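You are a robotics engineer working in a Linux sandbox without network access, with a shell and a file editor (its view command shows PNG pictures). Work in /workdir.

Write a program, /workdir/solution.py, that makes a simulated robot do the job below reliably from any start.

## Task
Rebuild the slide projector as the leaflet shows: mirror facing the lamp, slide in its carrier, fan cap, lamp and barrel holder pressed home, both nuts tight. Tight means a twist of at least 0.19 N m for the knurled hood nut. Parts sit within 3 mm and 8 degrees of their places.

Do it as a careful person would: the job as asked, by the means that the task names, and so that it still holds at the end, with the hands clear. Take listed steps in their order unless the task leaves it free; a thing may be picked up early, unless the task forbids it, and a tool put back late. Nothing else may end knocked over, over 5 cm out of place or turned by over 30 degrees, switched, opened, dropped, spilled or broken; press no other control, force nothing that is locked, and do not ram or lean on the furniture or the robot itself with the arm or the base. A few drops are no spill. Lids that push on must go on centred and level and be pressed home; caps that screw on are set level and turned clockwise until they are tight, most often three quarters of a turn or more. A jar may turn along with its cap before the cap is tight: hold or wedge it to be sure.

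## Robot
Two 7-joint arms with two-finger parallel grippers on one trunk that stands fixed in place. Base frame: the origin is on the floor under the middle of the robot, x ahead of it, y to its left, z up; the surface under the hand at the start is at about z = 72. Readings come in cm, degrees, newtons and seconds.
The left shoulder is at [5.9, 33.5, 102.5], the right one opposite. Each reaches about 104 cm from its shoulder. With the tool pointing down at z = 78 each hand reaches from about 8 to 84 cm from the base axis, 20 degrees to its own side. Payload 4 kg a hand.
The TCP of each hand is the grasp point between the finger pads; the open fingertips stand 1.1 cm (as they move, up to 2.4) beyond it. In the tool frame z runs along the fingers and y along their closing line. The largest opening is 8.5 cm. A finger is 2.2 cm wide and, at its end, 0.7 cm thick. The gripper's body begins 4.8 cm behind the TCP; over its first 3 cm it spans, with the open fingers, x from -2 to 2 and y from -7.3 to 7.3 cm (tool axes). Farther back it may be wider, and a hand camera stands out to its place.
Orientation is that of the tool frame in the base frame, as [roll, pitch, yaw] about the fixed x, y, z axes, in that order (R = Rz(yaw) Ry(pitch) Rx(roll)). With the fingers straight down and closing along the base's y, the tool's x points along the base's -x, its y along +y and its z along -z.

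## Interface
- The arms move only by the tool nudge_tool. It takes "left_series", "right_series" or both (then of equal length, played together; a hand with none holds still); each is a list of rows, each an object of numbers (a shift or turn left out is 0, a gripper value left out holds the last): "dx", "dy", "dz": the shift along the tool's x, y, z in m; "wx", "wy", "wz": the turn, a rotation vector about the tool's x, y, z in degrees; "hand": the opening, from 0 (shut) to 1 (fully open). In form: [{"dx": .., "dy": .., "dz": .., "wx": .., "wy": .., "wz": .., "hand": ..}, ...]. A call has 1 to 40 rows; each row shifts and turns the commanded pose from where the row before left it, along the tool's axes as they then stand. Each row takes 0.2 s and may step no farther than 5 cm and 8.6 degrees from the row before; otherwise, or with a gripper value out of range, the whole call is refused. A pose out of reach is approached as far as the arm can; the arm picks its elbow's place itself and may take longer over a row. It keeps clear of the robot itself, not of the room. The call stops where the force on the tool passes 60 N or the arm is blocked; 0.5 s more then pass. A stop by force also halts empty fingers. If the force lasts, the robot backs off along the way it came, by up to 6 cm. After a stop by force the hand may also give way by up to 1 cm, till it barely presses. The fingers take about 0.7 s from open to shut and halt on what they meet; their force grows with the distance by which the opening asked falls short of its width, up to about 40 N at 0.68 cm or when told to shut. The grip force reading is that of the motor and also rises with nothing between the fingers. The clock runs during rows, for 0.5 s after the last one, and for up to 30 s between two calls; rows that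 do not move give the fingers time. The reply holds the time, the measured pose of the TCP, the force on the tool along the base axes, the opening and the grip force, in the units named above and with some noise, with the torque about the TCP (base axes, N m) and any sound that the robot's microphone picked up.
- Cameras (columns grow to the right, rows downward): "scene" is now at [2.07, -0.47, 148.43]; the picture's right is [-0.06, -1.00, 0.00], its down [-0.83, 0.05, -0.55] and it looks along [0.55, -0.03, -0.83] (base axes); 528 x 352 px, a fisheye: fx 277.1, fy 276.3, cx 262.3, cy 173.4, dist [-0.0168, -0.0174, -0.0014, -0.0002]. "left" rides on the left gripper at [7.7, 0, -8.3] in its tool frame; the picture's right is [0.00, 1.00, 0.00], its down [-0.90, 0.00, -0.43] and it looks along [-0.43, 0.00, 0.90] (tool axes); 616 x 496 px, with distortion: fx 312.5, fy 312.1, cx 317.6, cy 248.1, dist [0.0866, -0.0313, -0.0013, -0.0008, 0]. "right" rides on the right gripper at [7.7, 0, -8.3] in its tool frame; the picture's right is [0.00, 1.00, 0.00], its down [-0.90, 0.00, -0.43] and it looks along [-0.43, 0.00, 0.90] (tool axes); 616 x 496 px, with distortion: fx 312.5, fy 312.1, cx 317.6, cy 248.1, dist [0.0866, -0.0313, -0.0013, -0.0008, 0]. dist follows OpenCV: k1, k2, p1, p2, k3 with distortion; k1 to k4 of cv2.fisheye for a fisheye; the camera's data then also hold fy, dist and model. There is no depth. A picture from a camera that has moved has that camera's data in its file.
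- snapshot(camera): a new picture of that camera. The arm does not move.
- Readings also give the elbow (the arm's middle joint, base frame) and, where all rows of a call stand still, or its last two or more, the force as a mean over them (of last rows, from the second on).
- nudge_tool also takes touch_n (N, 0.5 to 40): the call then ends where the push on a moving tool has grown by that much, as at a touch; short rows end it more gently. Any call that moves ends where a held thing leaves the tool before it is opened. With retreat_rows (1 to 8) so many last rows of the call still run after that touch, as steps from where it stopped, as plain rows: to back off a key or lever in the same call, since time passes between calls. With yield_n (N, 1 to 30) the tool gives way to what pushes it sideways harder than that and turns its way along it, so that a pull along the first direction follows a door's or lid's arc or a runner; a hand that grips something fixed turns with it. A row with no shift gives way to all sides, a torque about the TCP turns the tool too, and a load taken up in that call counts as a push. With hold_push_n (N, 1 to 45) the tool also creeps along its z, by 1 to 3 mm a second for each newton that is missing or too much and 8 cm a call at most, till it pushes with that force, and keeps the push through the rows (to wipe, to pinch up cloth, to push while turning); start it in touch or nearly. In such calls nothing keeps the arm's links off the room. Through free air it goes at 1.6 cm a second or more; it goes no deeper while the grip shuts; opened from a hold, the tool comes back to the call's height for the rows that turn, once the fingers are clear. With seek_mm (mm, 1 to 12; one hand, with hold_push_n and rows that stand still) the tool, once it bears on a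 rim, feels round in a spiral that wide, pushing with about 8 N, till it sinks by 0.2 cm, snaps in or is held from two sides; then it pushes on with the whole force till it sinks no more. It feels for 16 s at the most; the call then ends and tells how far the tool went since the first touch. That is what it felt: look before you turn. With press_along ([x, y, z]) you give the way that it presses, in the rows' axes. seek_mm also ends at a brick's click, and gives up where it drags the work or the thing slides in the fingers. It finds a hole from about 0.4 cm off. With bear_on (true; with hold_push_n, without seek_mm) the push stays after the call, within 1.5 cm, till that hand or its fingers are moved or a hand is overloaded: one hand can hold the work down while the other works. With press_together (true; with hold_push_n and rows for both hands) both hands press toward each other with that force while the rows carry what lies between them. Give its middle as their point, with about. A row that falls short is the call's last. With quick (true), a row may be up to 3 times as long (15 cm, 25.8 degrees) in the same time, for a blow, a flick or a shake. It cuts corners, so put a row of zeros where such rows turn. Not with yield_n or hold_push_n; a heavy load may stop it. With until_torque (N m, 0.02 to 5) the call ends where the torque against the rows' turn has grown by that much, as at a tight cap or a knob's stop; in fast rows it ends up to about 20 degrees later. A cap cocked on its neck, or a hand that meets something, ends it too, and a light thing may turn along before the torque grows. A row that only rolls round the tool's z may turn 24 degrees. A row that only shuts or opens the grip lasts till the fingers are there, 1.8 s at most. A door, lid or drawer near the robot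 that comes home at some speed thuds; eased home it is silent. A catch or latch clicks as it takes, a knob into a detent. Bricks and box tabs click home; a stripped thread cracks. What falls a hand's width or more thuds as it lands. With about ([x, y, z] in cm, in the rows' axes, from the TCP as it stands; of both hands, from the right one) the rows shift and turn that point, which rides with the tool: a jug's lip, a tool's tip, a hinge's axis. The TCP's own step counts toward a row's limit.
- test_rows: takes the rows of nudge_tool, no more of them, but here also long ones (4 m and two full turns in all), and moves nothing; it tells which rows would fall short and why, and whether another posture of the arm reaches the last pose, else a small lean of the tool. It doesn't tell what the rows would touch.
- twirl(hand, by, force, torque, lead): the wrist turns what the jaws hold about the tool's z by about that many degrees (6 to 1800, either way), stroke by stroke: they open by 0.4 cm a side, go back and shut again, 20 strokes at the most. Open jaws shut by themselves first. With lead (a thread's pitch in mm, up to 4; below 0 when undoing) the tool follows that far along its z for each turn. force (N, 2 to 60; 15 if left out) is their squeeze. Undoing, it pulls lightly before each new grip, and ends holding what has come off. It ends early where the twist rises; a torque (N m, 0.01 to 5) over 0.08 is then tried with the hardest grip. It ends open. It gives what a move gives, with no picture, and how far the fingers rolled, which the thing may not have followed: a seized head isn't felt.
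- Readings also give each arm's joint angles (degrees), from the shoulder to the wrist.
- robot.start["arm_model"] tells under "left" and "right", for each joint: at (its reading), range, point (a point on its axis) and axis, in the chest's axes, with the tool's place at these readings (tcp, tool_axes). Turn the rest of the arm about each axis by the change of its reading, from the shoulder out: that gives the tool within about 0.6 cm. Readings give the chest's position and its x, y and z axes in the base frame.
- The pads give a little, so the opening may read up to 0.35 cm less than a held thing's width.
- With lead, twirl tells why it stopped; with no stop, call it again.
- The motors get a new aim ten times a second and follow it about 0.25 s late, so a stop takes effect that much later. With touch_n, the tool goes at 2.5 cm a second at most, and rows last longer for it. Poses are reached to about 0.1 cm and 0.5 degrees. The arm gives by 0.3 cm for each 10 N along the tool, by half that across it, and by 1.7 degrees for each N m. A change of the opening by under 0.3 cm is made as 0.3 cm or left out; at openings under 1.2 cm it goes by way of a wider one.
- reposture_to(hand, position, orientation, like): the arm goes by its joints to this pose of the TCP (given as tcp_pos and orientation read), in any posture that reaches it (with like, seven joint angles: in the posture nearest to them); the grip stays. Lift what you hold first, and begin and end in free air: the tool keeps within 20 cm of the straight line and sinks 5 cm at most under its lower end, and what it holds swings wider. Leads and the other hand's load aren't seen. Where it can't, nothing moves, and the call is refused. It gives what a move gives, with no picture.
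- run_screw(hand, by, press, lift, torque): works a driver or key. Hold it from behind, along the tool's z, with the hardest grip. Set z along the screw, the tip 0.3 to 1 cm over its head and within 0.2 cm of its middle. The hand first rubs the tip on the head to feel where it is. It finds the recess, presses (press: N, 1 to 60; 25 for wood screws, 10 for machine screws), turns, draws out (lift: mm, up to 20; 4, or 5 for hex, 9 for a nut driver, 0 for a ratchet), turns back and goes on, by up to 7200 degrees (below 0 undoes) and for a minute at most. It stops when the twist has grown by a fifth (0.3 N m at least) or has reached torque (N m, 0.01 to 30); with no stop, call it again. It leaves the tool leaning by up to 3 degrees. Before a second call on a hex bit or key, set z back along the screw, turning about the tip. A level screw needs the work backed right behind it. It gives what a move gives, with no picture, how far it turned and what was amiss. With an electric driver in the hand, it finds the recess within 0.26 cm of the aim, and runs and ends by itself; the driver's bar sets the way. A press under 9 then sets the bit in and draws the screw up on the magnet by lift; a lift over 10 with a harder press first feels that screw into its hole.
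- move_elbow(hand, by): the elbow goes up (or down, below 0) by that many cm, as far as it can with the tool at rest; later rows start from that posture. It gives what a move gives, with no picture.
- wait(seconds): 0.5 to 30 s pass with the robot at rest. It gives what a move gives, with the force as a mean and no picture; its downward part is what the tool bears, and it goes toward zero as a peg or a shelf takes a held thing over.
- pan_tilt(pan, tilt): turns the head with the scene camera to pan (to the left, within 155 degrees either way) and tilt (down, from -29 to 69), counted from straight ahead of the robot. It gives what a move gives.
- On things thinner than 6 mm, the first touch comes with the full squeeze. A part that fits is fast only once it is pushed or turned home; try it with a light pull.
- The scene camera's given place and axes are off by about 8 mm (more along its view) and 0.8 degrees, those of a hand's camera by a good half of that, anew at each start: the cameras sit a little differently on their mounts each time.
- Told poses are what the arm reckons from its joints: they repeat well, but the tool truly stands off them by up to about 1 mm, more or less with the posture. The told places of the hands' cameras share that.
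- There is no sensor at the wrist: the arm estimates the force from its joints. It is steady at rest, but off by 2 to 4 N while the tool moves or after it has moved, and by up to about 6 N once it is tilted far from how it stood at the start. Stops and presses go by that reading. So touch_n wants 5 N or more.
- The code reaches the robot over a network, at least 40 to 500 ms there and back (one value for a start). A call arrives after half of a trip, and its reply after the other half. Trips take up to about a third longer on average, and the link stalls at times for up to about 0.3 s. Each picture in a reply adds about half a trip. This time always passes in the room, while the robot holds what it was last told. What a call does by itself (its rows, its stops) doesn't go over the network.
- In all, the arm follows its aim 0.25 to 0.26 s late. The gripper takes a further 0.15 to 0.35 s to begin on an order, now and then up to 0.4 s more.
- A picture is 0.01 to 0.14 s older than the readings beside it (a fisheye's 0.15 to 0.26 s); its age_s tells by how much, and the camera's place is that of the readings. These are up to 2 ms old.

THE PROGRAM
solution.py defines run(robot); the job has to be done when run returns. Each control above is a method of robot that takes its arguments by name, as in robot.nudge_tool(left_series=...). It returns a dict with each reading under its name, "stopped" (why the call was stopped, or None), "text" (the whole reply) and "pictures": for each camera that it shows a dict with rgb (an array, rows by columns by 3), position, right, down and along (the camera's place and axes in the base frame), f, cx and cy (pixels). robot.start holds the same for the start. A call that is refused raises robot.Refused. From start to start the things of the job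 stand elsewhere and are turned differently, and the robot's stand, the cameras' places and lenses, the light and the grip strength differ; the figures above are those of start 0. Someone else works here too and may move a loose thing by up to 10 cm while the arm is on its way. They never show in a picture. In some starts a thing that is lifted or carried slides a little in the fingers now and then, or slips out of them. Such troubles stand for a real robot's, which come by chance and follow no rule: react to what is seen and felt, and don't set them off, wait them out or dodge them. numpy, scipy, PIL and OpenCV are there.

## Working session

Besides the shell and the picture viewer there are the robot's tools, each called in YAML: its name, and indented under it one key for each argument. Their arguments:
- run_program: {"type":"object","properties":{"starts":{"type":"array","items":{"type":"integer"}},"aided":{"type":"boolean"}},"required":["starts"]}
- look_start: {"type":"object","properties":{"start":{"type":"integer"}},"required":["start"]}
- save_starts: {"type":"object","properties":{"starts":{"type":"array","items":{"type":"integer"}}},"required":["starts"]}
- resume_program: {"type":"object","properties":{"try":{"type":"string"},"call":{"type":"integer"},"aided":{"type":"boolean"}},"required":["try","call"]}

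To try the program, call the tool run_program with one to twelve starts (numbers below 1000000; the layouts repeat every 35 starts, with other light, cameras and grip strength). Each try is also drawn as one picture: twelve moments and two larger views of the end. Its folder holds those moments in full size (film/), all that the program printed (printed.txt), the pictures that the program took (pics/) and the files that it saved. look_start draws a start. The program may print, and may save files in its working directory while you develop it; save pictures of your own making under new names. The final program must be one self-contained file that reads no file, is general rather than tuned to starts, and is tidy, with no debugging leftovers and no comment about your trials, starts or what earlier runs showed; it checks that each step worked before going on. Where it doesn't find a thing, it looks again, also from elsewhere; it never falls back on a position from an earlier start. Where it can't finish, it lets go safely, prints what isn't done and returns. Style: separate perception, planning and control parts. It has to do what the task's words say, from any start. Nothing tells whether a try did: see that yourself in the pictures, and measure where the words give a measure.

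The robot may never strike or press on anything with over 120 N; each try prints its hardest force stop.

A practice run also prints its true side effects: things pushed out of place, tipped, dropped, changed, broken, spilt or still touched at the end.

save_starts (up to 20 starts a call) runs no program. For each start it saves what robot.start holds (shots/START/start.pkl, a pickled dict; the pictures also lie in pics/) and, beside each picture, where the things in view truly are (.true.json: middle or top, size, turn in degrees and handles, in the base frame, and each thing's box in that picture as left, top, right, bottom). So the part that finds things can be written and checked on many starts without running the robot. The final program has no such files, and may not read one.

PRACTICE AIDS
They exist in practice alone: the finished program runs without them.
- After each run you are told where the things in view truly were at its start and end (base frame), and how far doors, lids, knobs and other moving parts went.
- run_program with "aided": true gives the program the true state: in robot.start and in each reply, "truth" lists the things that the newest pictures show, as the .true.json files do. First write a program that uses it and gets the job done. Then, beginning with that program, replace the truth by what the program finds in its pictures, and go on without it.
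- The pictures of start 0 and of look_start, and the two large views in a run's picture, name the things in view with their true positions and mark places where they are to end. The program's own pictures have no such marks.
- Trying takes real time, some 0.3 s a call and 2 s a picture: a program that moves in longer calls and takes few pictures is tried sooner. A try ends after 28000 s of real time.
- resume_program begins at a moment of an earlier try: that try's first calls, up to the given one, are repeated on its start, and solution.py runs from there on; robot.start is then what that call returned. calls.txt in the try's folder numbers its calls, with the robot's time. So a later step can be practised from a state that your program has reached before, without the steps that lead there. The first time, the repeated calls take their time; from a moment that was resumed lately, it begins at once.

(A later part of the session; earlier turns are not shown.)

```bash
cd /workdir && ls -la . src dev && cat dev/build.sh && cat src/00_head.py src/10_geometry.py
```

```text
.:
total 84
drwxr-xr-x  8 agent agent  4096 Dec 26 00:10 .
drwxr-xr-x 22 root  root   4096 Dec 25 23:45 ..
drwxr-xr-x  2 agent agent  4096 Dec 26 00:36 dev
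drwxr-xr-x  2 agent agent  4096 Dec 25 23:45 pics
drwxr-xr-x 15 agent agent  4096 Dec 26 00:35 runs
drwxr-xr-x 37 agent agent  4096 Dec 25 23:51 shots
-rw-r--r--  1 agent agent 47404 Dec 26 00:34 solution.py
drwxr-xr-x  2 agent agent  4096 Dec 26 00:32 src
drwxr-xr-x  3 agent agent  4096 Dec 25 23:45 start0

dev:
total 7652
drwxr-xr-x 2 agent agent    4096 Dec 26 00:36 .
drwxr-xr-x 8 agent agent    4096 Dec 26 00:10 ..
-rw-r--r-- 1 agent agent    1605 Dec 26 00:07 ba0.py
-rw-r--r-- 1 agent agent    2156 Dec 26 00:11 base.pkl
-rw-r--r-- 1 agent agent    2156 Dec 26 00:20 base2.pkl
-rw-r--r-- 1 agent agent    2231 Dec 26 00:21 base3.pkl
-rwxr-xr-x 1 agent agent     167 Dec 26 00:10 build.sh
-rw-r--r-- 1 agent agent    1038 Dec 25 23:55 cam.py
-rw-r--r-- 1 agent agent   46383 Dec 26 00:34 core.py
-rw-r--r-- 1 agent agent    6036 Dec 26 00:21 dimfit.py
-rw-r--r-- 1 agent agent    2561 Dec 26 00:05 e1.py
-rw-r--r-- 1 agent agent     710 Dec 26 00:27 e2.py
-rw-r--r-- 1 agent agent    1021 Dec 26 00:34 e3.py
-rw-r--r-- 1 agent agent    2505 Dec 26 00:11 fitbase.py
-rw-r--r-- 1 agent agent    1046 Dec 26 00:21 fitbase3.py
-rw-r--r-- 1 agent agent    1079 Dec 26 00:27 fitboard.py
-rw-r--r-- 1 agent agent     995 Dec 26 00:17 fitfing.py
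-rw-r--r-- 1 agent agent    2819 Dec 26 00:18 fitparts.py
-rw-r--r-- 1 agent agent    2326 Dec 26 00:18 fitparts2.py
-rw-r--r-- 1 agent agent    1414 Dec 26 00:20 fitparts3.py
-rw-r--r-- 1 agent agent    1631 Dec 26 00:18 fp.py
-rw-r--r-- 1 agent agent    2612 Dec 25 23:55 lib0.py
-rw-r--r-- 1 agent agent 1586252 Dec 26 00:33 m.png
-rw-r--r-- 1 agent agent 3996373 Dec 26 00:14 m1.png
-rw-r--r-- 1 agent agent     973 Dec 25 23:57 mont.py
-rw-r--r-- 1 agent agent    1473 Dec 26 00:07 ortho.py
-rw-r--r-- 1 agent agent 2049660 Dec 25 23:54 r.png
-rw-r--r-- 1 agent agent    1718 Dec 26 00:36 sv.py
-rw-r--r-- 1 agent agent    1055 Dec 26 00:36 t.py
-rw-r--r-- 1 agent agent     552 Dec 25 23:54 tab.py
-rw-r--r-- 1 agent agent   35383 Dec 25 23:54 tab.txt

src:
total 68
drwxr-xr-x 2 agent agent  4096 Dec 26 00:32 .
drwxr-xr-x 8 agent agent  4096 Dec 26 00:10 ..
-rw-r--r-- 1 agent agent   822 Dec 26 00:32 00_head.py
-rw-r--r-- 1 agent agent  9080 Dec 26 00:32 10_geometry.py
-rw-r--r-- 1 agent agent 11207 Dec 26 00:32 20_shapes.py
-rw-r--r-- 1 agent agent 11572 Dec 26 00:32 30_edges.py
-rw-r--r-- 1 agent agent  1386 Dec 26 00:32 45_world.py
-rw-r--r-- 1 agent agent  4673 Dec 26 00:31 50_kinematics.py
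-rw-r--r-- 1 agent agent  3984 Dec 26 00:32 55_ways.py
-rw-r--r-- 1 agent agent  3659 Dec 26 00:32 70_arm.py
#!/bin/bash
# build.sh [extra files] -> solution.py ; always also dev/core.py (importable)
cd /workdir; cat src/*.py > dev/core.py; cat dev/core.py "$@" > solution.py
"""Rebuild the slide projector in the order of its leaflet.

The file has five parts:
  geometry    poses, convex solids and the shapes of the parts, the base and the gripper
  perception  finds those shapes in the hand cameras' pictures and fits their poses
  planning    arm kinematics, clearances and the choice of hand, grasp and way
  control     moves the arms, picks parts up and seats them
  job         the leaflet's steps, each checked before the next begins

Lengths are in cm, angles in degrees, forces in newtons; poses are 4 x 4 matrices.
"""
from copy import copy
from dataclasses import dataclass, field, replace
from functools import cached_property, lru_cache
from itertools import product

import cv2
import numpy as np
from scipy.spatial import ConvexHull
from scipy.spatial.transform import Rotation


# ======================================================================================
# Geometry: poses and solids
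# ======================================================================================

X, Y, Z = np.eye(3)


def unit(v):
    v = np.asarray(v, float)
    return v / np.maximum(np.linalg.norm(v, axis=-1, keepdims=True), 1e-12)


def pose_of(position=(0, 0, 0), rotation=None):
    pose = np.eye(4)
    pose[:3, 3] = position
    if rotation is not None:
        pose[:3, :3] = rotation
    return pose


def shift(x=0.0, y=0.0, z=0.0):
    return pose_of((x, y, z))


def turn(axis, degrees=1.0):
    """The rotation by the rotation vector axis * degrees, as a pose."""
    return pose_of(rotation=Rotation.from_rotvec(np.multiply(axis, degrees), degrees=True).as_matrix())


def inverse(pose):
    return pose_of(-pose[:3, 3] @ pose[:3, :3], pose[:3, :3].T)


def apply(pose, points):
    return np.asarray(points, float) @ pose[:3, :3].T + pose[:3, 3]


def rotation_vector(pose):
    return Rotation.from_matrix(pose[..., :3, :3]).as_rotvec(degrees=True)


def offset_between(start, end):
    """Shift and rotation vector, in the outer frame's axes, that take start to end."""
    return np.r_[end[:3, 3] - start[:3, 3], rotation_vector(end[:3, :3] @ start[:3, :3].T)]


def offset_by(pose, offset):
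    """The pose shifted and turned about its own origin; undoes offset_between."""
    return pose_of(pose[:3, 3] + offset[:3], turn(offset[3:])[:3, :3] @ pose[:3, :3])


def apart(a, b):
    """Distance and angle between two poses."""
    offset = offset_between(a, b)
    return np.linalg.norm(offset[:3]), np.linalg.norm(offset[3:])


def angle_between(a, b):
    return np.degrees(np.arccos(np.clip(unit(a) @ unit(b), -1, 1)))


class Solid:
    """The convex hull of some points, in one colour."""

    def __init__(self, points, colour):
        self.points, self.colour = np.asarray(points, float), colour
        self.low, self.high = self.points.min(0), self.points.max(0)
        self.hull = ConvexHull(self.points)
        _, first = np.unique(self.hull.equations.round(4) + 0.0, axis=0, return_index=True)
        self.planes = self.hull.equations[first]

    def edges(self):
        """Each edge as its two corners' indices and the normals of its two faces."""
        normals = self.hull.equations[:, :3]
        for face, (corners, neighbours) in enumerate(zip(self.hull.simplices, self.hull.neighbors)):
            for k, other in enumerate(neighbours):
                if other > face and normals[face] @ normals[other] < 0.9999:
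                    yield corners[k - 1], corners[k - 2], normals[face], normals[other]


def box(xs, ys, zs, colour):
    """A box from its extents; a single number stands for plus and minus that much."""
    return Solid(list(product(*[(-e, e) if np.isscalar(e) else e for e in (xs, ys, zs)])), colour)


def rounded_box(xs, ys, zs, radius, colour):
    core = box(xs, ys, zs, colour).points
    inward = np.sign(core.mean(0) - core)
    arc = np.radians([0, 30, 60, 89.5])
    ball = np.array([(np.cos(a) * np.cos(b), np.cos(a) * np.sin(b), np.sin(a)) for a, b in product(arc, arc)])
    return Solid((core[:, None] + inward[:, None] * radius * (1 - ball)).reshape(-1, 3), colour)


def prism(xs, section, colour):
    """A section of (y, z) corners, drawn out along x."""
    return Solid([(x, y, z) for x in xs for y, z in section], colour)


def lathe(profile, colour, at=(0, 0), sides=32):
    """A body of revolution about an upright axis, from (z, radius) pairs."""
    angles = np.arange(sides) * 2 * np.pi / sides
    return Solid([(at[0] + r * np.cos(a), at[1] + r * np.sin(a), z) for z, r in profile for a in angles], colour)


def rod(zs, radius, colour, at=(0, 0), sides=32):
    return lathe([(z, radius) for z in zs], colour, at, sides)


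def spot(z, radius, colour="hole", at=(0, 0)):
    """A hole or a pane, drawn as a flat disc on a face."""
    return rod((z - 0.012, z + 0.012), radius, colour, at, sides=24)


def moved(pose, solids):
    return [Solid(apply(pose, s.points), s.colour) for s in solids]


def mirrored(solids):
    """The solids together with their mirror images across y = 0."""
    return solids + [Solid(s.points * (1, -1, 1), s.colour) for s in solids]


class Shape:
    """A union of solids, with points sampled along its edges and over its skin."""

    def __init__(self, solids, spacing):
        self.solids, self.spacing = solids, spacing
        self.planes = np.vstack([s.planes for s in solids])
        self.firsts = np.cumsum([0] + [len(s.planes) for s in solids[:-1]])
        self.colours = np.array([s.colour for s in solids])
        self.corners = np.vstack([s.points for s in solids])
        self.middle = (self.corners.min(0) + self.corners.max(0)) / 2
        self.half_size = self.corners.max(0) - self.middle
        self.radius = np.linalg.norm(self.corners - self.middle, axis=1).max()

    def depths(self, points):
        """How far each point lies outside each solid; below zero it is inside."""
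        return np.maximum.reduceat(points @ self.planes[:, :3].T + self.planes[:, 3], self.firsts, axis=1)

    def distance(self, points):
        return self.depths(points).min(1)

    def gap_to(self, points, enough):
        """The least distance of any of the points, counted up to enough."""
        points = points[(abs(points - self.middle) < self.half_size + enough).all(1)]
        for solid in self.solids:
            near = points[((points > solid.low - max(enough, 0)) & (points < solid.high + max(enough, 0))).all(1)]
            if len(near):
                enough = min(enough, (near @ solid.planes[:, :3].T + solid.planes[:, 3]).max(1).min())
        return enough

    def hides(self, eye, points, margin):
        """Whether the shape, grown by margin, stands between the eye and each point."""
        normals = self.planes[:, :3].astype(np.float32)
        at_eye = (normals @ eye + self.planes[:, 3] - margin).astype(np.float32)
        slope = (points - eye).astype(np.float32) @ normals.T
        slope[slope == 0] = 1e-9
        crossing = -at_eye / slope
        enter = np.maximum.reduceat(np.where(slope < 0, crossing, 0), self.firsts, axis=1)
        leave = np.minimum.reduceat(np.where(slope > 0, crossing, 1), self.firsts, axis=1)
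        return (np.maximum(enter, 0) < np.minimum(leave, 1)).any(1)

    @cached_property
    def outline(self):
        """Edge samples: points, tangents, the normals on both sides, lengths and solids."""
        rows = []
        for index, solid in enumerate(self.solids):
            for a, b, left, right in solid.edges():
                start, run = solid.points[a], solid.points[b] - solid.points[a]
                length = np.linalg.norm(run)
                count = max(1, round(length / self.spacing))
                if length > 0.03:
                    rows += [np.r_[start + run * (k + 0.5) / count, run / length, left, right, length / count, index]
                             for k in range(count)]
        rows = np.array(rows)
        keep = self.distance(rows[:, :3]) > -0.02
        for face, other in ((rows[:, 6:9], rows[:, 9:12]), (rows[:, 9:12], rows[:, 6:9])):
            beyond = rows[:, :3] + 0.04 * unit(other - face * (other * face).sum(1, keepdims=True))
            same_colour = self.colours[rows[:, 13].astype(int), None] == self.colours
            goes_on = ((self.depths(beyond - 0.005 * face) < 0) & same_colour).any(1)
            sharp = (face * other).sum(1) < 0.8
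            keep &= ~(sharp & goes_on & (self.distance(beyond + 0.005 * face) > 0))
        rows = rows[keep]
        return rows[:, :3], rows[:, 3:6], rows[:, 6:9], rows[:, 9:12], rows[:, 12], rows[:, 13].astype(int)

    @cached_property
    def skin(self):
        """Points spread evenly over the outside, with their normals and colours."""
        random = np.random.default_rng(0)
        points, normals, colours = [], [], []
        for solid in self.solids:
            triangles = solid.points[solid.hull.simplices]
            areas = np.linalg.norm(np.cross(triangles[:, 1] - triangles[:, 0], triangles[:, 2] - triangles[:, 0]), axis=1) / 2
            count = int(areas.sum() / (1.5 * self.spacing) ** 2) + 1
            chosen = np.searchsorted(np.cumsum(areas), (np.arange(count) + 0.5) / count * areas.sum())
            points.append(np.einsum("nk,nkd->nd", random.dirichlet((1, 1, 1), count), triangles[chosen]))
            normals.append(solid.hull.equations[chosen, :3])
            colours += [solid.colour] * count
        points, normals = np.vstack(points), np.vstack(normals)
        outside = self.distance(points + 0.005 * normals) > 0
        return points[outside], normals[outside], np.array(colours)[outside]


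    @cached_property
    def cloud(self):
        """Surface points for judging clearances, edges first, about 0.25 cm apart or wider."""
        points = np.vstack([self.outline[0], self.skin[0]])
        _, first = np.unique(np.floor(points / 0.25).astype(int), axis=0, return_index=True)
        return points[first]
```

```bash
cd /workdir && cat src/20_shapes.py
```

```text
# ======================================================================================
# Geometry: the gripper, the kit and the bench
# ======================================================================================

FULL_GAP = 8.5


def fingertip(gap):
    """How far the fingertips stand beyond the TCP at this opening."""
    return np.interp(gap, (0, 1.72, 3.43, 5.12, 6.83, 8.51), (2.41, 2.41, 2.30, 2.07, 1.66, 1.08))


def pad_solids(gap):
    face, tip = gap / 2, fingertip(gap)
    corner = [(0.62 + 0.48 * np.cos(a), tip - 0.48 + 0.48 * np.sin(a)) for a in np.radians([0, 22.5, 45, 67.5, 90])]
    profile = [(side * x, z) for side in (-1, 1) for x, z in corner + [(1.1, tip - 3.74)]]
    return mirrored([Solid([(x, y, z) for x, z in profile for y in ys], colour)
                     for ys, colour in (((face, face + 0.15), "black"), ((face + 0.15, face + 0.66), "grey"))])


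def hand_solids(gap):
    """The gripper behind its pads, with camera and wrist, in the tool frame."""
    face, tip = gap / 2, fingertip(gap)
    knuckle = np.interp(gap, (0, FULL_GAP), (5.4, 7.3))
    finger = [prism((-0.75, 0.75), [(face + 0.66, tip - 0.6), (face + 1.25, tip - 1.3), (face + 1.3, tip - 4.2),
                                    (face + 0.66, tip - 4.2)], "black"),
              prism((-0.9, 0.9), [(face + 0.1, tip - 3.8), (face + 1.35, tip - 3.6), (face + 2.8, tip - 5.2),
                                  (face + 2.8, tip - 6.2), (face + 0.1, tip - 5.6)], "black"),
              prism((-1.45, 1.45), [(face + 1.7, tip - 4.9), (face + 2.8, tip - 4.7), (knuckle, -6.2), (knuckle, -9.5),
                                    (face + 1.7, -9.5)], "black"),
              prism((-2, 2), [(face, tip - 5.7), (face + 1.2, tip - 5.4), (3.2, -8.5), (0.5, -8.5), (0.5, -6.8)], "black")]
    return mirrored(finger) + [box(2, 4.2, (-9, -5.2), "black"), rod((-15, -7.8), 4.1, "black", sides=12),
                               rod((-35, -15), 4.9, "white", sides=12), box((-5.5, -3), 2.8, (-12.2, -8), "black"),
                               box((3, 7.7), 4.9, (-16.7, -13.1), "white")]


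@lru_cache(maxsize=None)
def _gripper(gap, with_camera):
    camera = [box((6.4, 9.8), 1.5, (-13.5, -8.1), "black")] if with_camera else []
    return Shape(pad_solids(gap) + hand_solids(gap) + camera, 1.0)


def gripper(gap, with_camera=True):
    return _gripper(round(float(gap), 1), with_camera)


OPEN_PADS = Shape(pad_solids(8.51), 0.2)
OPEN_HAND = Shape(hand_solids(8.51), 1.0)


@dataclass(frozen=True)
class Pinch:
    """A way to hold a part: across an axis of that width, at one of some points."""
    across: tuple
    width: float
    points: tuple
    cost: float = 0.0


@dataclass(frozen=True, eq=False)
class Kind:
    """What is known of a thing beforehand."""
    name: str
    shape: Shape
    mark: str = None            # the colour by which it is looked for
    downs: tuple = (-Z,)        # its own directions that may point down when it lies still
    folds: int = 1              # it is the same after a turn of 360 / folds degrees about its z
    pinches: tuple = ()

    @property
    def alike(self):
        return [turn(Z, 360 * k / self.folds) for k in range(self.folds)]


ROUND = 24


def on_axis(*heights):
    return tuple((0, 0, z) for z in heights)


def channels(xs, ys, zs, colour):
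    """Two upright U channels that face each other across y = 0."""
    (inner, outer), (lips, web, back) = xs, ys
    return mirrored([box(outer, (web, back), zs, colour), box((inner, outer), (lips, web), zs, colour),
                     box((-outer, -inner), (lips, web), zs, colour)])


def cradle(half_length, zs, colour):
    foot, floor, lips = zs
    return [box(half_length, 2.06, (foot, floor), colour)] + mirrored(
        [prism((-half_length, half_length), [(0.92, floor), (2.06, floor), (2.06, lips)], colour)])


def facing_x(x, z, solids):
    return moved(shift(x, 0, z) @ turn(Y, 90), solids)


# The base's x runs from the fan to the barrel; its origin is on the table under its middle.
DECK, OPTICAL_AXIS = 3.02, 6.52
FAN_X, POST_X, POST_Y, LAMP_X, CARRIER_X, CRADLE_X = -10.0, -11.0, 3.4, -3.4, 6.8, 11.2
MIRROR_X, BRASS_X, GREEN_X, STEEL_X = -6.2, -0.5, 1.7, 3.9


def base_solids():
    slot = [box(0.75, 2.93, (DECK, 4.02), "black")] + channels((0.34, 0.75), (2.05, 2.54, 2.93), (4.02, 5.88), "black")
    lug = Solid([(a * r, b * r, z) for a, b in product((-1, 1), repeat=2)
                 for z, r in ((DECK, 0.53), (3.8, 0.53), (4.2, 0.25))], "grey")
    solids = [rounded_box(14.75, 5.62, (0.38, DECK), 0.57, "grey"),
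              box((8.8, 10.35), (-5.92, -5.62), (1.12, 2.03), "red"),
              box((-7.78, 1.29), (-5.64, -5.62), (0.92, 2.34), "label"),
              rod((DECK, 4.1), 1.41, "black", (FAN_X, 0)),
              lathe([(4.1, 0.3), (7.36, 0.3), (7.48, 0.18)], "steel", (FAN_X, 0), 16),
              rod((DECK, 4.31), 1.42, "white", (LAMP_X, 0)),
              Solid([(x, y, z) for y in (-1.39, 1.39)
                     for x, z in ((8.03, DECK), (8.47, DECK), (8.47, 5.24), (8.18, 5.66), (8.03, 5.66))], "grey")]
    solids += mirrored([spot(4.31, 0.18, at=(LAMP_X, 0.6)),
                        rod((DECK, 10.48), 0.5, "steel", (POST_X, POST_Y), 24),
                        lathe([(10.48, 0.31), (11.63, 0.31), (11.83, 0.16)], "steel", (POST_X, POST_Y), 16),
                        box((CRADLE_X - 0.8, CRADLE_X + 0.8), (2.06, 3.52), (DECK, 4.99), "grey"),
                        spot(4.99, 0.31, at=(CRADLE_X, 2.8))]
                       + moved(shift(-13.08, 3.98), [lug]) + moved(shift(4.33, 3.98), [lug]))
    solids += moved(shift(CARRIER_X), channels((0.74, 1.14), (2.74, 3.24, 3.64), (DECK, 5.09), "grey"))
    solids += moved(shift(CRADLE_X), cradle(2.02, (DECK, 4.53, 5.64), "grey"))
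    for x in (MIRROR_X, BRASS_X, GREEN_X, STEEL_X):
        solids += moved(shift(x), slot)
    return solids


def board_solids():
    solids = [box(7.98, 12.47, (0, 1), "wood"), box((3, 5.95), (4, 11.87), (1, 2.35), "wood"),
              box((2.72, 6.31), (-2.97, 0.61), (1, 2.27), "wood")]
    solids += moved(shift(-3.58, 1.01) @ turn(Z, 90), channels((0.74, 1.14), (2.74, 3.24, 3.64), (1, 2.1), "wood"))
    return solids + moved(shift(-4.2, 8.82), cradle(2.0, (1, 1.58, 2.68), "wood"))


RACK_SLOTS = [shift(3.1 * k, 0, 3.7) for k in range(-2, 3)]


def rack_solids():
    solids = [box(7.78, 3.59, (0, 1.18), "wood")]
    for k, slot in enumerate(RACK_SLOTS):
        widths = (0.2, 0.59) if k == 2 else (0.35, 0.74)
        solids += moved(shift(slot[0, 3]), channels(widths, (2.1, 2.57, 2.95), (1.18, 2.48), "wood"))
    return solids


def bench_solids():
    """The top, the wall, the leaflets and the other kits on the bench, in the frame of the base."""
    leaflet = [(24.3, 0), (39.4, 26.3), (44.5, 0)]
    return ([prism(xs, leaflet, "white") for xs in ((-95, -52), (-18.3, 24.4), (51.3, 95))]
            + [box(95, (-60, 47), (-9, 0), "table"), box(95, (45, 55), (0, 60), "white"),
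               box((-61, -41.5), (-8.4, 8.4), (0, 1.2), "wood"), box((-61, -42.3), (-7.5, 7.5), (1.2, 4.2), "steel"),
               box((-65, -43), (11.8, 15.8), (0, 3.2), "red"), box((-95, -63), (-9, 21), (0, 10), "green"),
               box((42.5, 95), (-9, 11.9), (0, 1.7), "wood"), box((43.7, 52), (-8, 10), (1.7, 4), "red"),
               box((47.5, 95), (-8, 11), (4, 16), "steel")])


def wheel_solids():
    blade = [box((0.75, 2.33), 0.1, (0.3, 1.21), "red")]
    return ([rod((0, 0.3), 2.39, "red"), rod((0.3, 2.38), 0.8, "red", sides=24), spot(2.38, 0.34), spot(0, 0.34)]
            + [solid for k in range(8) for solid in moved(turn(Z, 45 * k), blade)])


def lamp_solids():
    dome = [(4.4 + 1.2 * np.sin(a), 1.15 * np.cos(a)) for a in np.radians([0, 15, 30, 45, 60, 75, 88])]
    return ([rod((0, 1.16), 1.19, "steel"), rod((1.16, 4.4), 1.15, "glass"), lathe(dome, "blue")]
            + mirrored([lathe([(0, 0.18), (-0.85, 0.18), (-1.0, 0.09)], "brass", (0, 0.6), 12)]))


def plate(name, colour, panes, thickness=0.6):
    """A square frame whose x is square to its faces."""
    shape = Shape([box(thickness / 2, 2.49, 2.49, colour)] + panes, 0.15)
    edges = Pinch(Y, 5.0, on_axis(1.4, 0, -1.4))
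    return Kind(name, shape, colour, (X, -X), 1, (edges,))


def round_panes(front, back):
    return [pane for x, colour in ((0.3, front), (-0.3, back)) if colour for pane in facing_x(x, 0, [spot(0, 1.94, colour)])]


BASE = Kind("projector base", Shape(base_solids(), 0.3), "grey")
BOARD = Kind("parts board", Shape(board_solids(), 0.35), "wood")
RACK = Kind("lens rack", Shape(rack_solids(), 0.25), "wood", folds=2)
BENCH = Kind("bench", Shape(bench_solids(), 0.8))

WHEEL = Kind("fan wheel", Shape(wheel_solids(), 0.15), "red", (-Z, Z, unit((-0.55, 0, 0.83))), ROUND,
             (Pinch(Y, 1.6, on_axis(2.0, 2.4)), Pinch(Y, 4.76, on_axis(0.6, 0), cost=3)))
CAP = Kind("fan cap", Shape([lathe([(0, 0.81), (1.1, 0.81), (1.18, 0.72)], "white"), spot(0, 0.3)], 0.1), "white",
           (-Z, Z, X), ROUND, (Pinch(Y, 1.6, on_axis(0.6, 1.1, 0.1)),))
LAMP = Kind("lamp", Shape(lamp_solids(), 0.15), "blue", tuple(turn(Z, a)[:3, 0] for a in (0, 45, 90, 135)), 2,
            tuple(Pinch(turn(Z, a)[:3, 1], 2.3, on_axis(3.2, 2.4), cost=0.004 * min(a, 180 - a)) for a in range(0, 180, 10)))
MIRROR = plate("mirror", "black", round_panes("pane", None))
BRASS_LENS = plate("brass-framed lens", "brass", round_panes("pane", "pane"))
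GREEN_FILTER = plate("green heat filter", "green", round_panes("pane", "pane"))
STEEL_LENS = plate("steel-framed lens", "steel", round_panes("pane", "pane"))
SLIDE = plate("slide", "white", [box(0.16, 1.75, 1.2, "picture")], 0.3)
PLATES = (GREEN_FILTER, BRASS_LENS, MIRROR, SLIDE, STEEL_LENS)
HOOD = Kind("hood", Shape([box(9.42, 4.88, (0, 7.83), "teal"), box((-1.75, 2.95), 1.97, (7.83, 9.6), "chimney")]
                          + mirrored([spot(7.83, 0.33, at=(-6.72, POST_Y))]) + facing_x(9.42, 3.6, [spot(0, 1.7)]), 0.3),
            "teal", (-Z,), 1, (Pinch(Y, 4.0, ((0.3, 0, 9.0), (0.3, 0, 9.4))), Pinch(X, 4.8, ((0.6, 0, 9.0), (0.6, 0, 9.4)))))
NUT = Kind("hood nut", Shape([rod((0, 0.58), 0.7, "black"), rod((0.58, 1.46), 1.21, "black"), spot(1.46, 0.31),
                              spot(0, 0.31)], 0.1), "black", (-Z, Z, X), ROUND, (Pinch(Y, 2.4, on_axis(1.0, 1.4, 0.6)),))
CARRIER = Kind("slide carrier", Shape([box(0.7, 3.18, (0, 0.84), "orange")]
                                      + channels((0.2, 0.7), (1.82, 2.55, 3.18), (0.84, 4.45), "orange"), 0.15),
               "orange", (-Z, X, Z, Y), 2, (Pinch(Y, 6.36, on_axis(3.5, 2.6, 1.0) + ((0.3, 0, 3.5), (-0.3, 0, 3.5))),))
BARREL = Kind("lens barrel", Shape([rod((0, 4.8), 1.96, "black"), rod((4.8, 6.1), 2.39, "steel"), spot(6.1, 1.68, "pane")], 0.2),
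              "black", (unit((1, 0, -0.085)), -Z, Z), ROUND,
              (Pinch(Y, 3.95, on_axis(2.9, 2.0)), Pinch(Y, 4.78, on_axis(5.3), cost=3)))
HOLDER = Kind("barrel holder", Shape([box(0.67, 3.18, (3.58, 4.29), "brass")] + mirrored(
    [box(0.67, (2.41, 3.18), (0, 3.58), "brass"), lathe([(0, 0.29), (-1.05, 0.29), (-1.15, 0.2)], "steel", (0, 2.8), 16)]), 0.15),
              "brass", (X, -Z, Z, Y), 2, (Pinch(Y, 6.36, on_axis(3.2, 2.2, 1.2)),))
```

```bash
cd /workdir && cat src/30_edges.py src/45_world.py
```

```text
# ======================================================================================
# Perception: views and the fitting of a shape's edges to them
# ======================================================================================

CAMERA_IN_TOOL = shift(7.7, 0, -8.35) @ turn(Y, -25.5) @ turn(Z, 90)


class Camera:
    """A hand camera and what has been learnt about how it sits on its mount."""

    def __init__(self):
        self.mount = CAMERA_IN_TOOL.copy()


class View:
    """One picture of a hand camera, with the tool's pose and opening when it was taken."""

    def __init__(self, picture, camera, gap):
        self.camera, self.gap, self.rgb = camera, gap, picture["rgb"]
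        axes = np.column_stack([picture["right"], picture["down"], picture["along"]])
        self.tool = pose_of(picture["position"], Rotation.from_matrix(axes).as_matrix()) @ inverse(CAMERA_IN_TOOL)
        self.focal = np.array([picture["f"], picture.get("fy", picture["f"])])
        self.centre = np.array([picture["cx"], picture["cy"]])
        self.distortion = np.array(picture["dist"], float)
        self.size = np.array(self.rgb.shape[1::-1])
        self.tone = cv2.GaussianBlur(np.sqrt(self.rgb.astype(np.float32) + 6) * 16, (0, 0), 0.6)

    @property
    def pose(self):
        return self.tool @ self.camera.mount

    @property
    def eye(self):
        return self.pose[:3, 3]

    @property
    def fingers(self):
        """The hand as something that hides other things."""
        return gripper(self.gap, with_camera=False), self.tool, 0.06

    def from_tool(self):
        """The same view with the tool's frame for the world's."""
        view = copy(self)
        view.tool = np.eye(4)
        return view

    def project(self, points):
        """Pixels of points; those far outside the field of view get (-100, -100)."""
        local = apply(inverse(self.pose), points)
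        x, y = np.moveaxis(local[..., :2] / np.maximum(local[..., 2:], 1e-3), -1, 0)
        k1, k2, p1, p2, k3 = self.distortion
        r2 = np.minimum(x * x + y * y, 2.5)
        gain = 1 + r2 * (k1 + r2 * (k2 + r2 * k3))
        bent = np.stack([x * gain + 2 * p1 * x * y + p2 * (r2 + 2 * x * x),
                         y * gain + 2 * p2 * x * y + p1 * (r2 + 2 * y * y)], -1)
        return np.where(r2[..., None] < 2.5, bent * self.focal + self.centre, -100.0)

    def rays(self, pixels):
        matrix = np.array([[self.focal[0], 0, self.centre[0]], [0, self.focal[1], self.centre[1]], [0, 0, 1]])
        flat = cv2.undistortPoints(np.asarray(pixels, float).reshape(-1, 1, 2), matrix, self.distortion)[:, 0]
        return unit(np.c_[flat, np.ones(len(flat))] @ self.pose[:3, :3].T)

    def on_level(self, pixels, z):
        """Where the rays through these pixels meet the level z."""
        rays = self.rays(pixels)
        return self.eye + rays * (z - self.eye[2]) / np.minimum(rays[:, 2:], -1e-3)

    def inside(self, pixels, border=3):
        return ((pixels >= border) & (pixels < self.size - border)).all(-1)

    def in_sight(self, points, others):
        """Whether points are in the picture and hidden by none of the (shape, pose, margin)."""
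        seen = self.inside(self.project(points))
        for shape, pose, margin in others:
            index = np.flatnonzero(seen)
            eye, local = apply(inverse(pose), self.eye), apply(inverse(pose), points[index])
            run = local - eye
            nearest = np.clip(run @ (shape.middle - eye) / (run * run).sum(1), 0, 1)
            near = np.linalg.norm(eye + nearest[:, None] * run - shape.middle, axis=1) < shape.radius + 0.3
            if near.any():
                seen[index[near]] = ~shape.hides(eye, local[near], margin)
        return seen


def sample(image, pixels):
    """An image's values at a (rows, columns, 2) array of pixel positions."""
    pixels = pixels.astype(np.float32)
    return cv2.remap(image, pixels[..., 0], pixels[..., 1], cv2.INTER_LINEAR, borderMode=cv2.BORDER_REPLICATE)


class Contour:
    """Those edge samples of a posed shape that one view can show."""

    def __init__(self, view, shape, pose, others):
        points, tangents, left, right, lengths, _ = shape.outline
        sight = unit(apply(inverse(pose), view.eye) - points)
        facing_left, facing_right = (left * sight).sum(1), (right * sight).sum(1)
        silhouette = facing_left * facing_right < 0
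        crease = ((left * right).sum(1) < 0.8) & (facing_left > 0) & (facing_right > 0)
        foreshortening = np.linalg.norm(np.cross(tangents, sight), axis=1)
        index = np.flatnonzero((silhouette | crease) & (foreshortening > 0.25))
        index = index[view.in_sight(apply(pose, points[index] + 0.03 * sight[index]), [(shape, pose, -0.015)] + others)]
        self.view, self.index = view, index
        self.points, self.tangents, self.silhouette = points[index], tangents[index], silhouette[index]
        ranges = np.linalg.norm(apply(pose, self.points) - view.eye, axis=1)
        self.lengths = lengths[index] * foreshortening[index] * view.focal[0] / ranges

    def match(self, pose, reach):
        """Search across each edge, reach pixels either way, for the picture's edge.

        Returns the samples, the pixel shift per cm of their movement, the offsets found
        in pixels and how much each of them counts.
        """
        view, points = self.view, apply(pose, self.points)
        pixels = view.project(points)
        motion = np.stack([view.project(points + 0.01 * axis) - pixels for axis in (X, Y, Z)], 1) / 0.01
        along = unit(np.einsum("nd,ndk->nk", self.tangents @ pose[:3, :3].T, motion))
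        across = along[:, ::-1] * (1, -1)
        step = max(0.5, reach / 10)
        offsets = np.arange(-int(reach / step) - 2, int(reach / step) + 3) * step
        line = pixels[:, None] + offsets[:, None] * across[:, None]
        profile = sum(sample(view.tone, line + side * along[:, None]) for side in (-1.2, 0, 1.2)) / 3
        slope = np.linalg.norm(profile[:, 2:] - profile[:, :-2], axis=2) / (2 * step) * max(1.0, step)
        before, here, after = slope[:, :-2], slope[:, 1:-1], slope[:, 2:]
        peaks = np.where((here >= before) & (here > after), here, 0)
        best = (peaks * np.exp(-0.5 * (offsets[2:-2] / (0.6 * reach)) ** 2)).argmax(1)
        rows = np.arange(len(best))
        before, here, after = before[rows, best], here[rows, best], after[rows, best]
        vertex = np.clip(0.5 * (before - after) / np.minimum(before - 2 * here + after, -1e-6), -0.5, 0.5)
        contrast = np.maximum(peaks[rows, best] - 2.5, 0)
        weights = contrast / (contrast + 8) * view.inside(pixels)
        return points, np.einsum("ndk,nk->nd", motion, across), offsets[2:-2][best] + vertex * step, weights


def twist_rows(points, pull, origin):
    """How shifts (cm) and turns (degrees) about origin move the points across their edges."""
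    return np.c_[pull, np.radians(np.cross(points - origin, pull))]


def solve_robustly(rows, offsets, weights, prior, prior_offset, reach):
    """The step that best explains the offsets, outliers aside."""
    step, spread = np.zeros(rows.shape[1]), max(0.6, reach / 3)
    for width in (2 * spread, spread, spread):
        trust = weights / (1 + ((offsets - rows @ step) / width) ** 2) ** 2
        information = rows.T @ (rows * trust[:, None]) + prior
        step = np.linalg.solve(information, rows.T @ (trust * offsets) + prior @ prior_offset)
    return step



@dataclass
class Fit:
    pose: np.ndarray
    support: float          # the share of the expected edges that the pictures show
    seen: float             # the length of the expected edges, in pixels


def fit_edges(shape, pose, views, spread, reaches, others=(), expected=None):
    """Move a shape till its edges lie on those of the views.

    The spread tells how far, in six directions, it may be from the expected pose;
    the reaches are the search widths in pixels, one for each round.
    """
    to_middle = shift(*shape.middle)
    centred, prior = pose @ to_middle, np.diag(1 / np.square(spread, dtype=float))
    anchor = centred if expected is None else expected @ to_middle
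    outlined, support, seen = None, 0.0, 0.0
    for reach in reaches:
        if outlined is None or np.any(np.greater(apart(outlined, pose), (0.6, 3))):
            contours = [Contour(view, shape, pose, [view.fingers, *others]) for view in views]
            contours, outlined = [contour for contour in contours if len(contour.points) > 3], pose
        if not contours:
            return Fit(pose, 0.0, 0.0)
        points, pull, offsets, weights = map(np.concatenate, zip(*[contour.match(pose, reach) for contour in contours]))
        lengths = np.concatenate([contour.lengths for contour in contours])
        rows = twist_rows(points, pull, centred[:3, 3])
        step = solve_robustly(rows, offsets, weights * lengths / 4, prior, offset_between(centred, anchor), reach)
        centred = offset_by(centred, step)
        pose, seen = centred @ inverse(to_middle), lengths.sum()
        support = (lengths * np.minimum(2 * weights, 1) * np.exp(-0.5 * ((offsets - rows @ step) / 0.8) ** 2)).sum() / seen
    return Fit(pose, support, seen)


def find_pads(views):
    """Shift the camera on its mount till the open pads lie where its pictures show them."""
    view = views[0].from_tool()
    tone = np.median([v.tone.mean(2) for v in views], 0).astype(np.float32)
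    contour = Contour(view, OPEN_PADS, view.tool, [(OPEN_HAND, view.tool, 0)])
    points, tangents = contour.points[contour.silhouette], contour.tangents[contour.silhouette]
    across = unit(view.project(points + 0.01 * tangents) - view.project(points))[:, ::-1] * (2, -2)
    shifts = np.array(list(product(np.arange(-1.6, 1.61, 0.12), repeat=3)))
    scores = []
    for some in np.array_split(shifts, 10):
        pixels = view.project(points - some[:, None])
        scores.append(np.sqrt(abs(sample(tone, pixels + across) - sample(tone, pixels - across))).mean(1))
    view.camera.mount = shift(*shifts[np.concatenate(scores).argmax()]) @ view.camera.mount
    calibrate(views, None, (6, 5, 4, 3, 2))


def calibrate(views, base_pose, reaches):
    """Fit one camera's mount to the open pads and, if its pose is given, to the base."""
    camera = views[0].camera
    prior = np.diag(1 / np.square([0.5, 0.5, 0.5, 0.4, 0.4, 0.4, 1, 1, 1, 0.1, 0.1, 3]))
    for reach in reaches:
        blocks = []
        for view in views:
            sights = [(OPEN_PADS, view.tool, [(OPEN_HAND, view.tool, 0)])]
            if base_pose is not None:
                sights.append((BASE.shape, base_pose, [view.fingers]))
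            for shape, pose, others in sights:
                contour = Contour(view, shape, pose, others)
                if len(contour.points) > 3:
                    points, pull, offsets, weights = contour.match(pose, reach)
                    by_mount = -twist_rows(apply(inverse(view.tool), points), pull @ view.tool[:3, :3], camera.mount[:3, 3])
                    by_base = twist_rows(points, pull, pose[:3, 3]) * (shape is BASE.shape)
                    blocks.append(np.c_[by_mount, by_base, offsets, weights * contour.lengths / 4])
        table = np.vstack(blocks)
        back = np.r_[offset_between(camera.mount, CAMERA_IN_TOOL), np.zeros(6)]
        step = solve_robustly(table[:, :12], table[:, 12], table[:, 13], prior, back, reach)
        camera.mount = offset_by(camera.mount, step[:6])
        base_pose = None if base_pose is None else offset_by(base_pose, step[6:])
    return base_pose


# ======================================================================================
# Perception: what is believed about the bench
# ======================================================================================

@dataclass(eq=False)
class Thing:
    """One thing on the bench; it has no pose while it is unseen or in a hand."""
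    kind: Kind
    pose: np.ndarray = None
    seat: np.ndarray = None         # its pose in the frame of the base once it is built in

    @property
    def middle(self):
        return apply(self.pose, self.kind.shape.middle)


class World:
    def __init__(self):
        self.level = 72.0
        self.bench, self.base, self.board, self.rack = map(Thing, (BENCH, BASE, BOARD, RACK))
        self.parts = [Thing(kind) for kind in (HOOD, *PLATES, WHEEL, CARRIER, HOLDER, LAMP, BARREL, CAP, NUT, NUT)]

    def known(self, without=()):
        return [thing for thing in (self.base, self.board, self.rack, *self.parts)
                if thing.pose is not None and thing not in without]

    def screens(self, without=()):
        """The known things, as they hide others."""
        return [(thing.kind.shape, thing.pose, -0.03) for thing in self.known(without)]

    def move_base(self, pose):
        self.base.pose = pose
        for part in self.parts:
            if part.seat is not None:
                part.pose = pose @ part.seat
```

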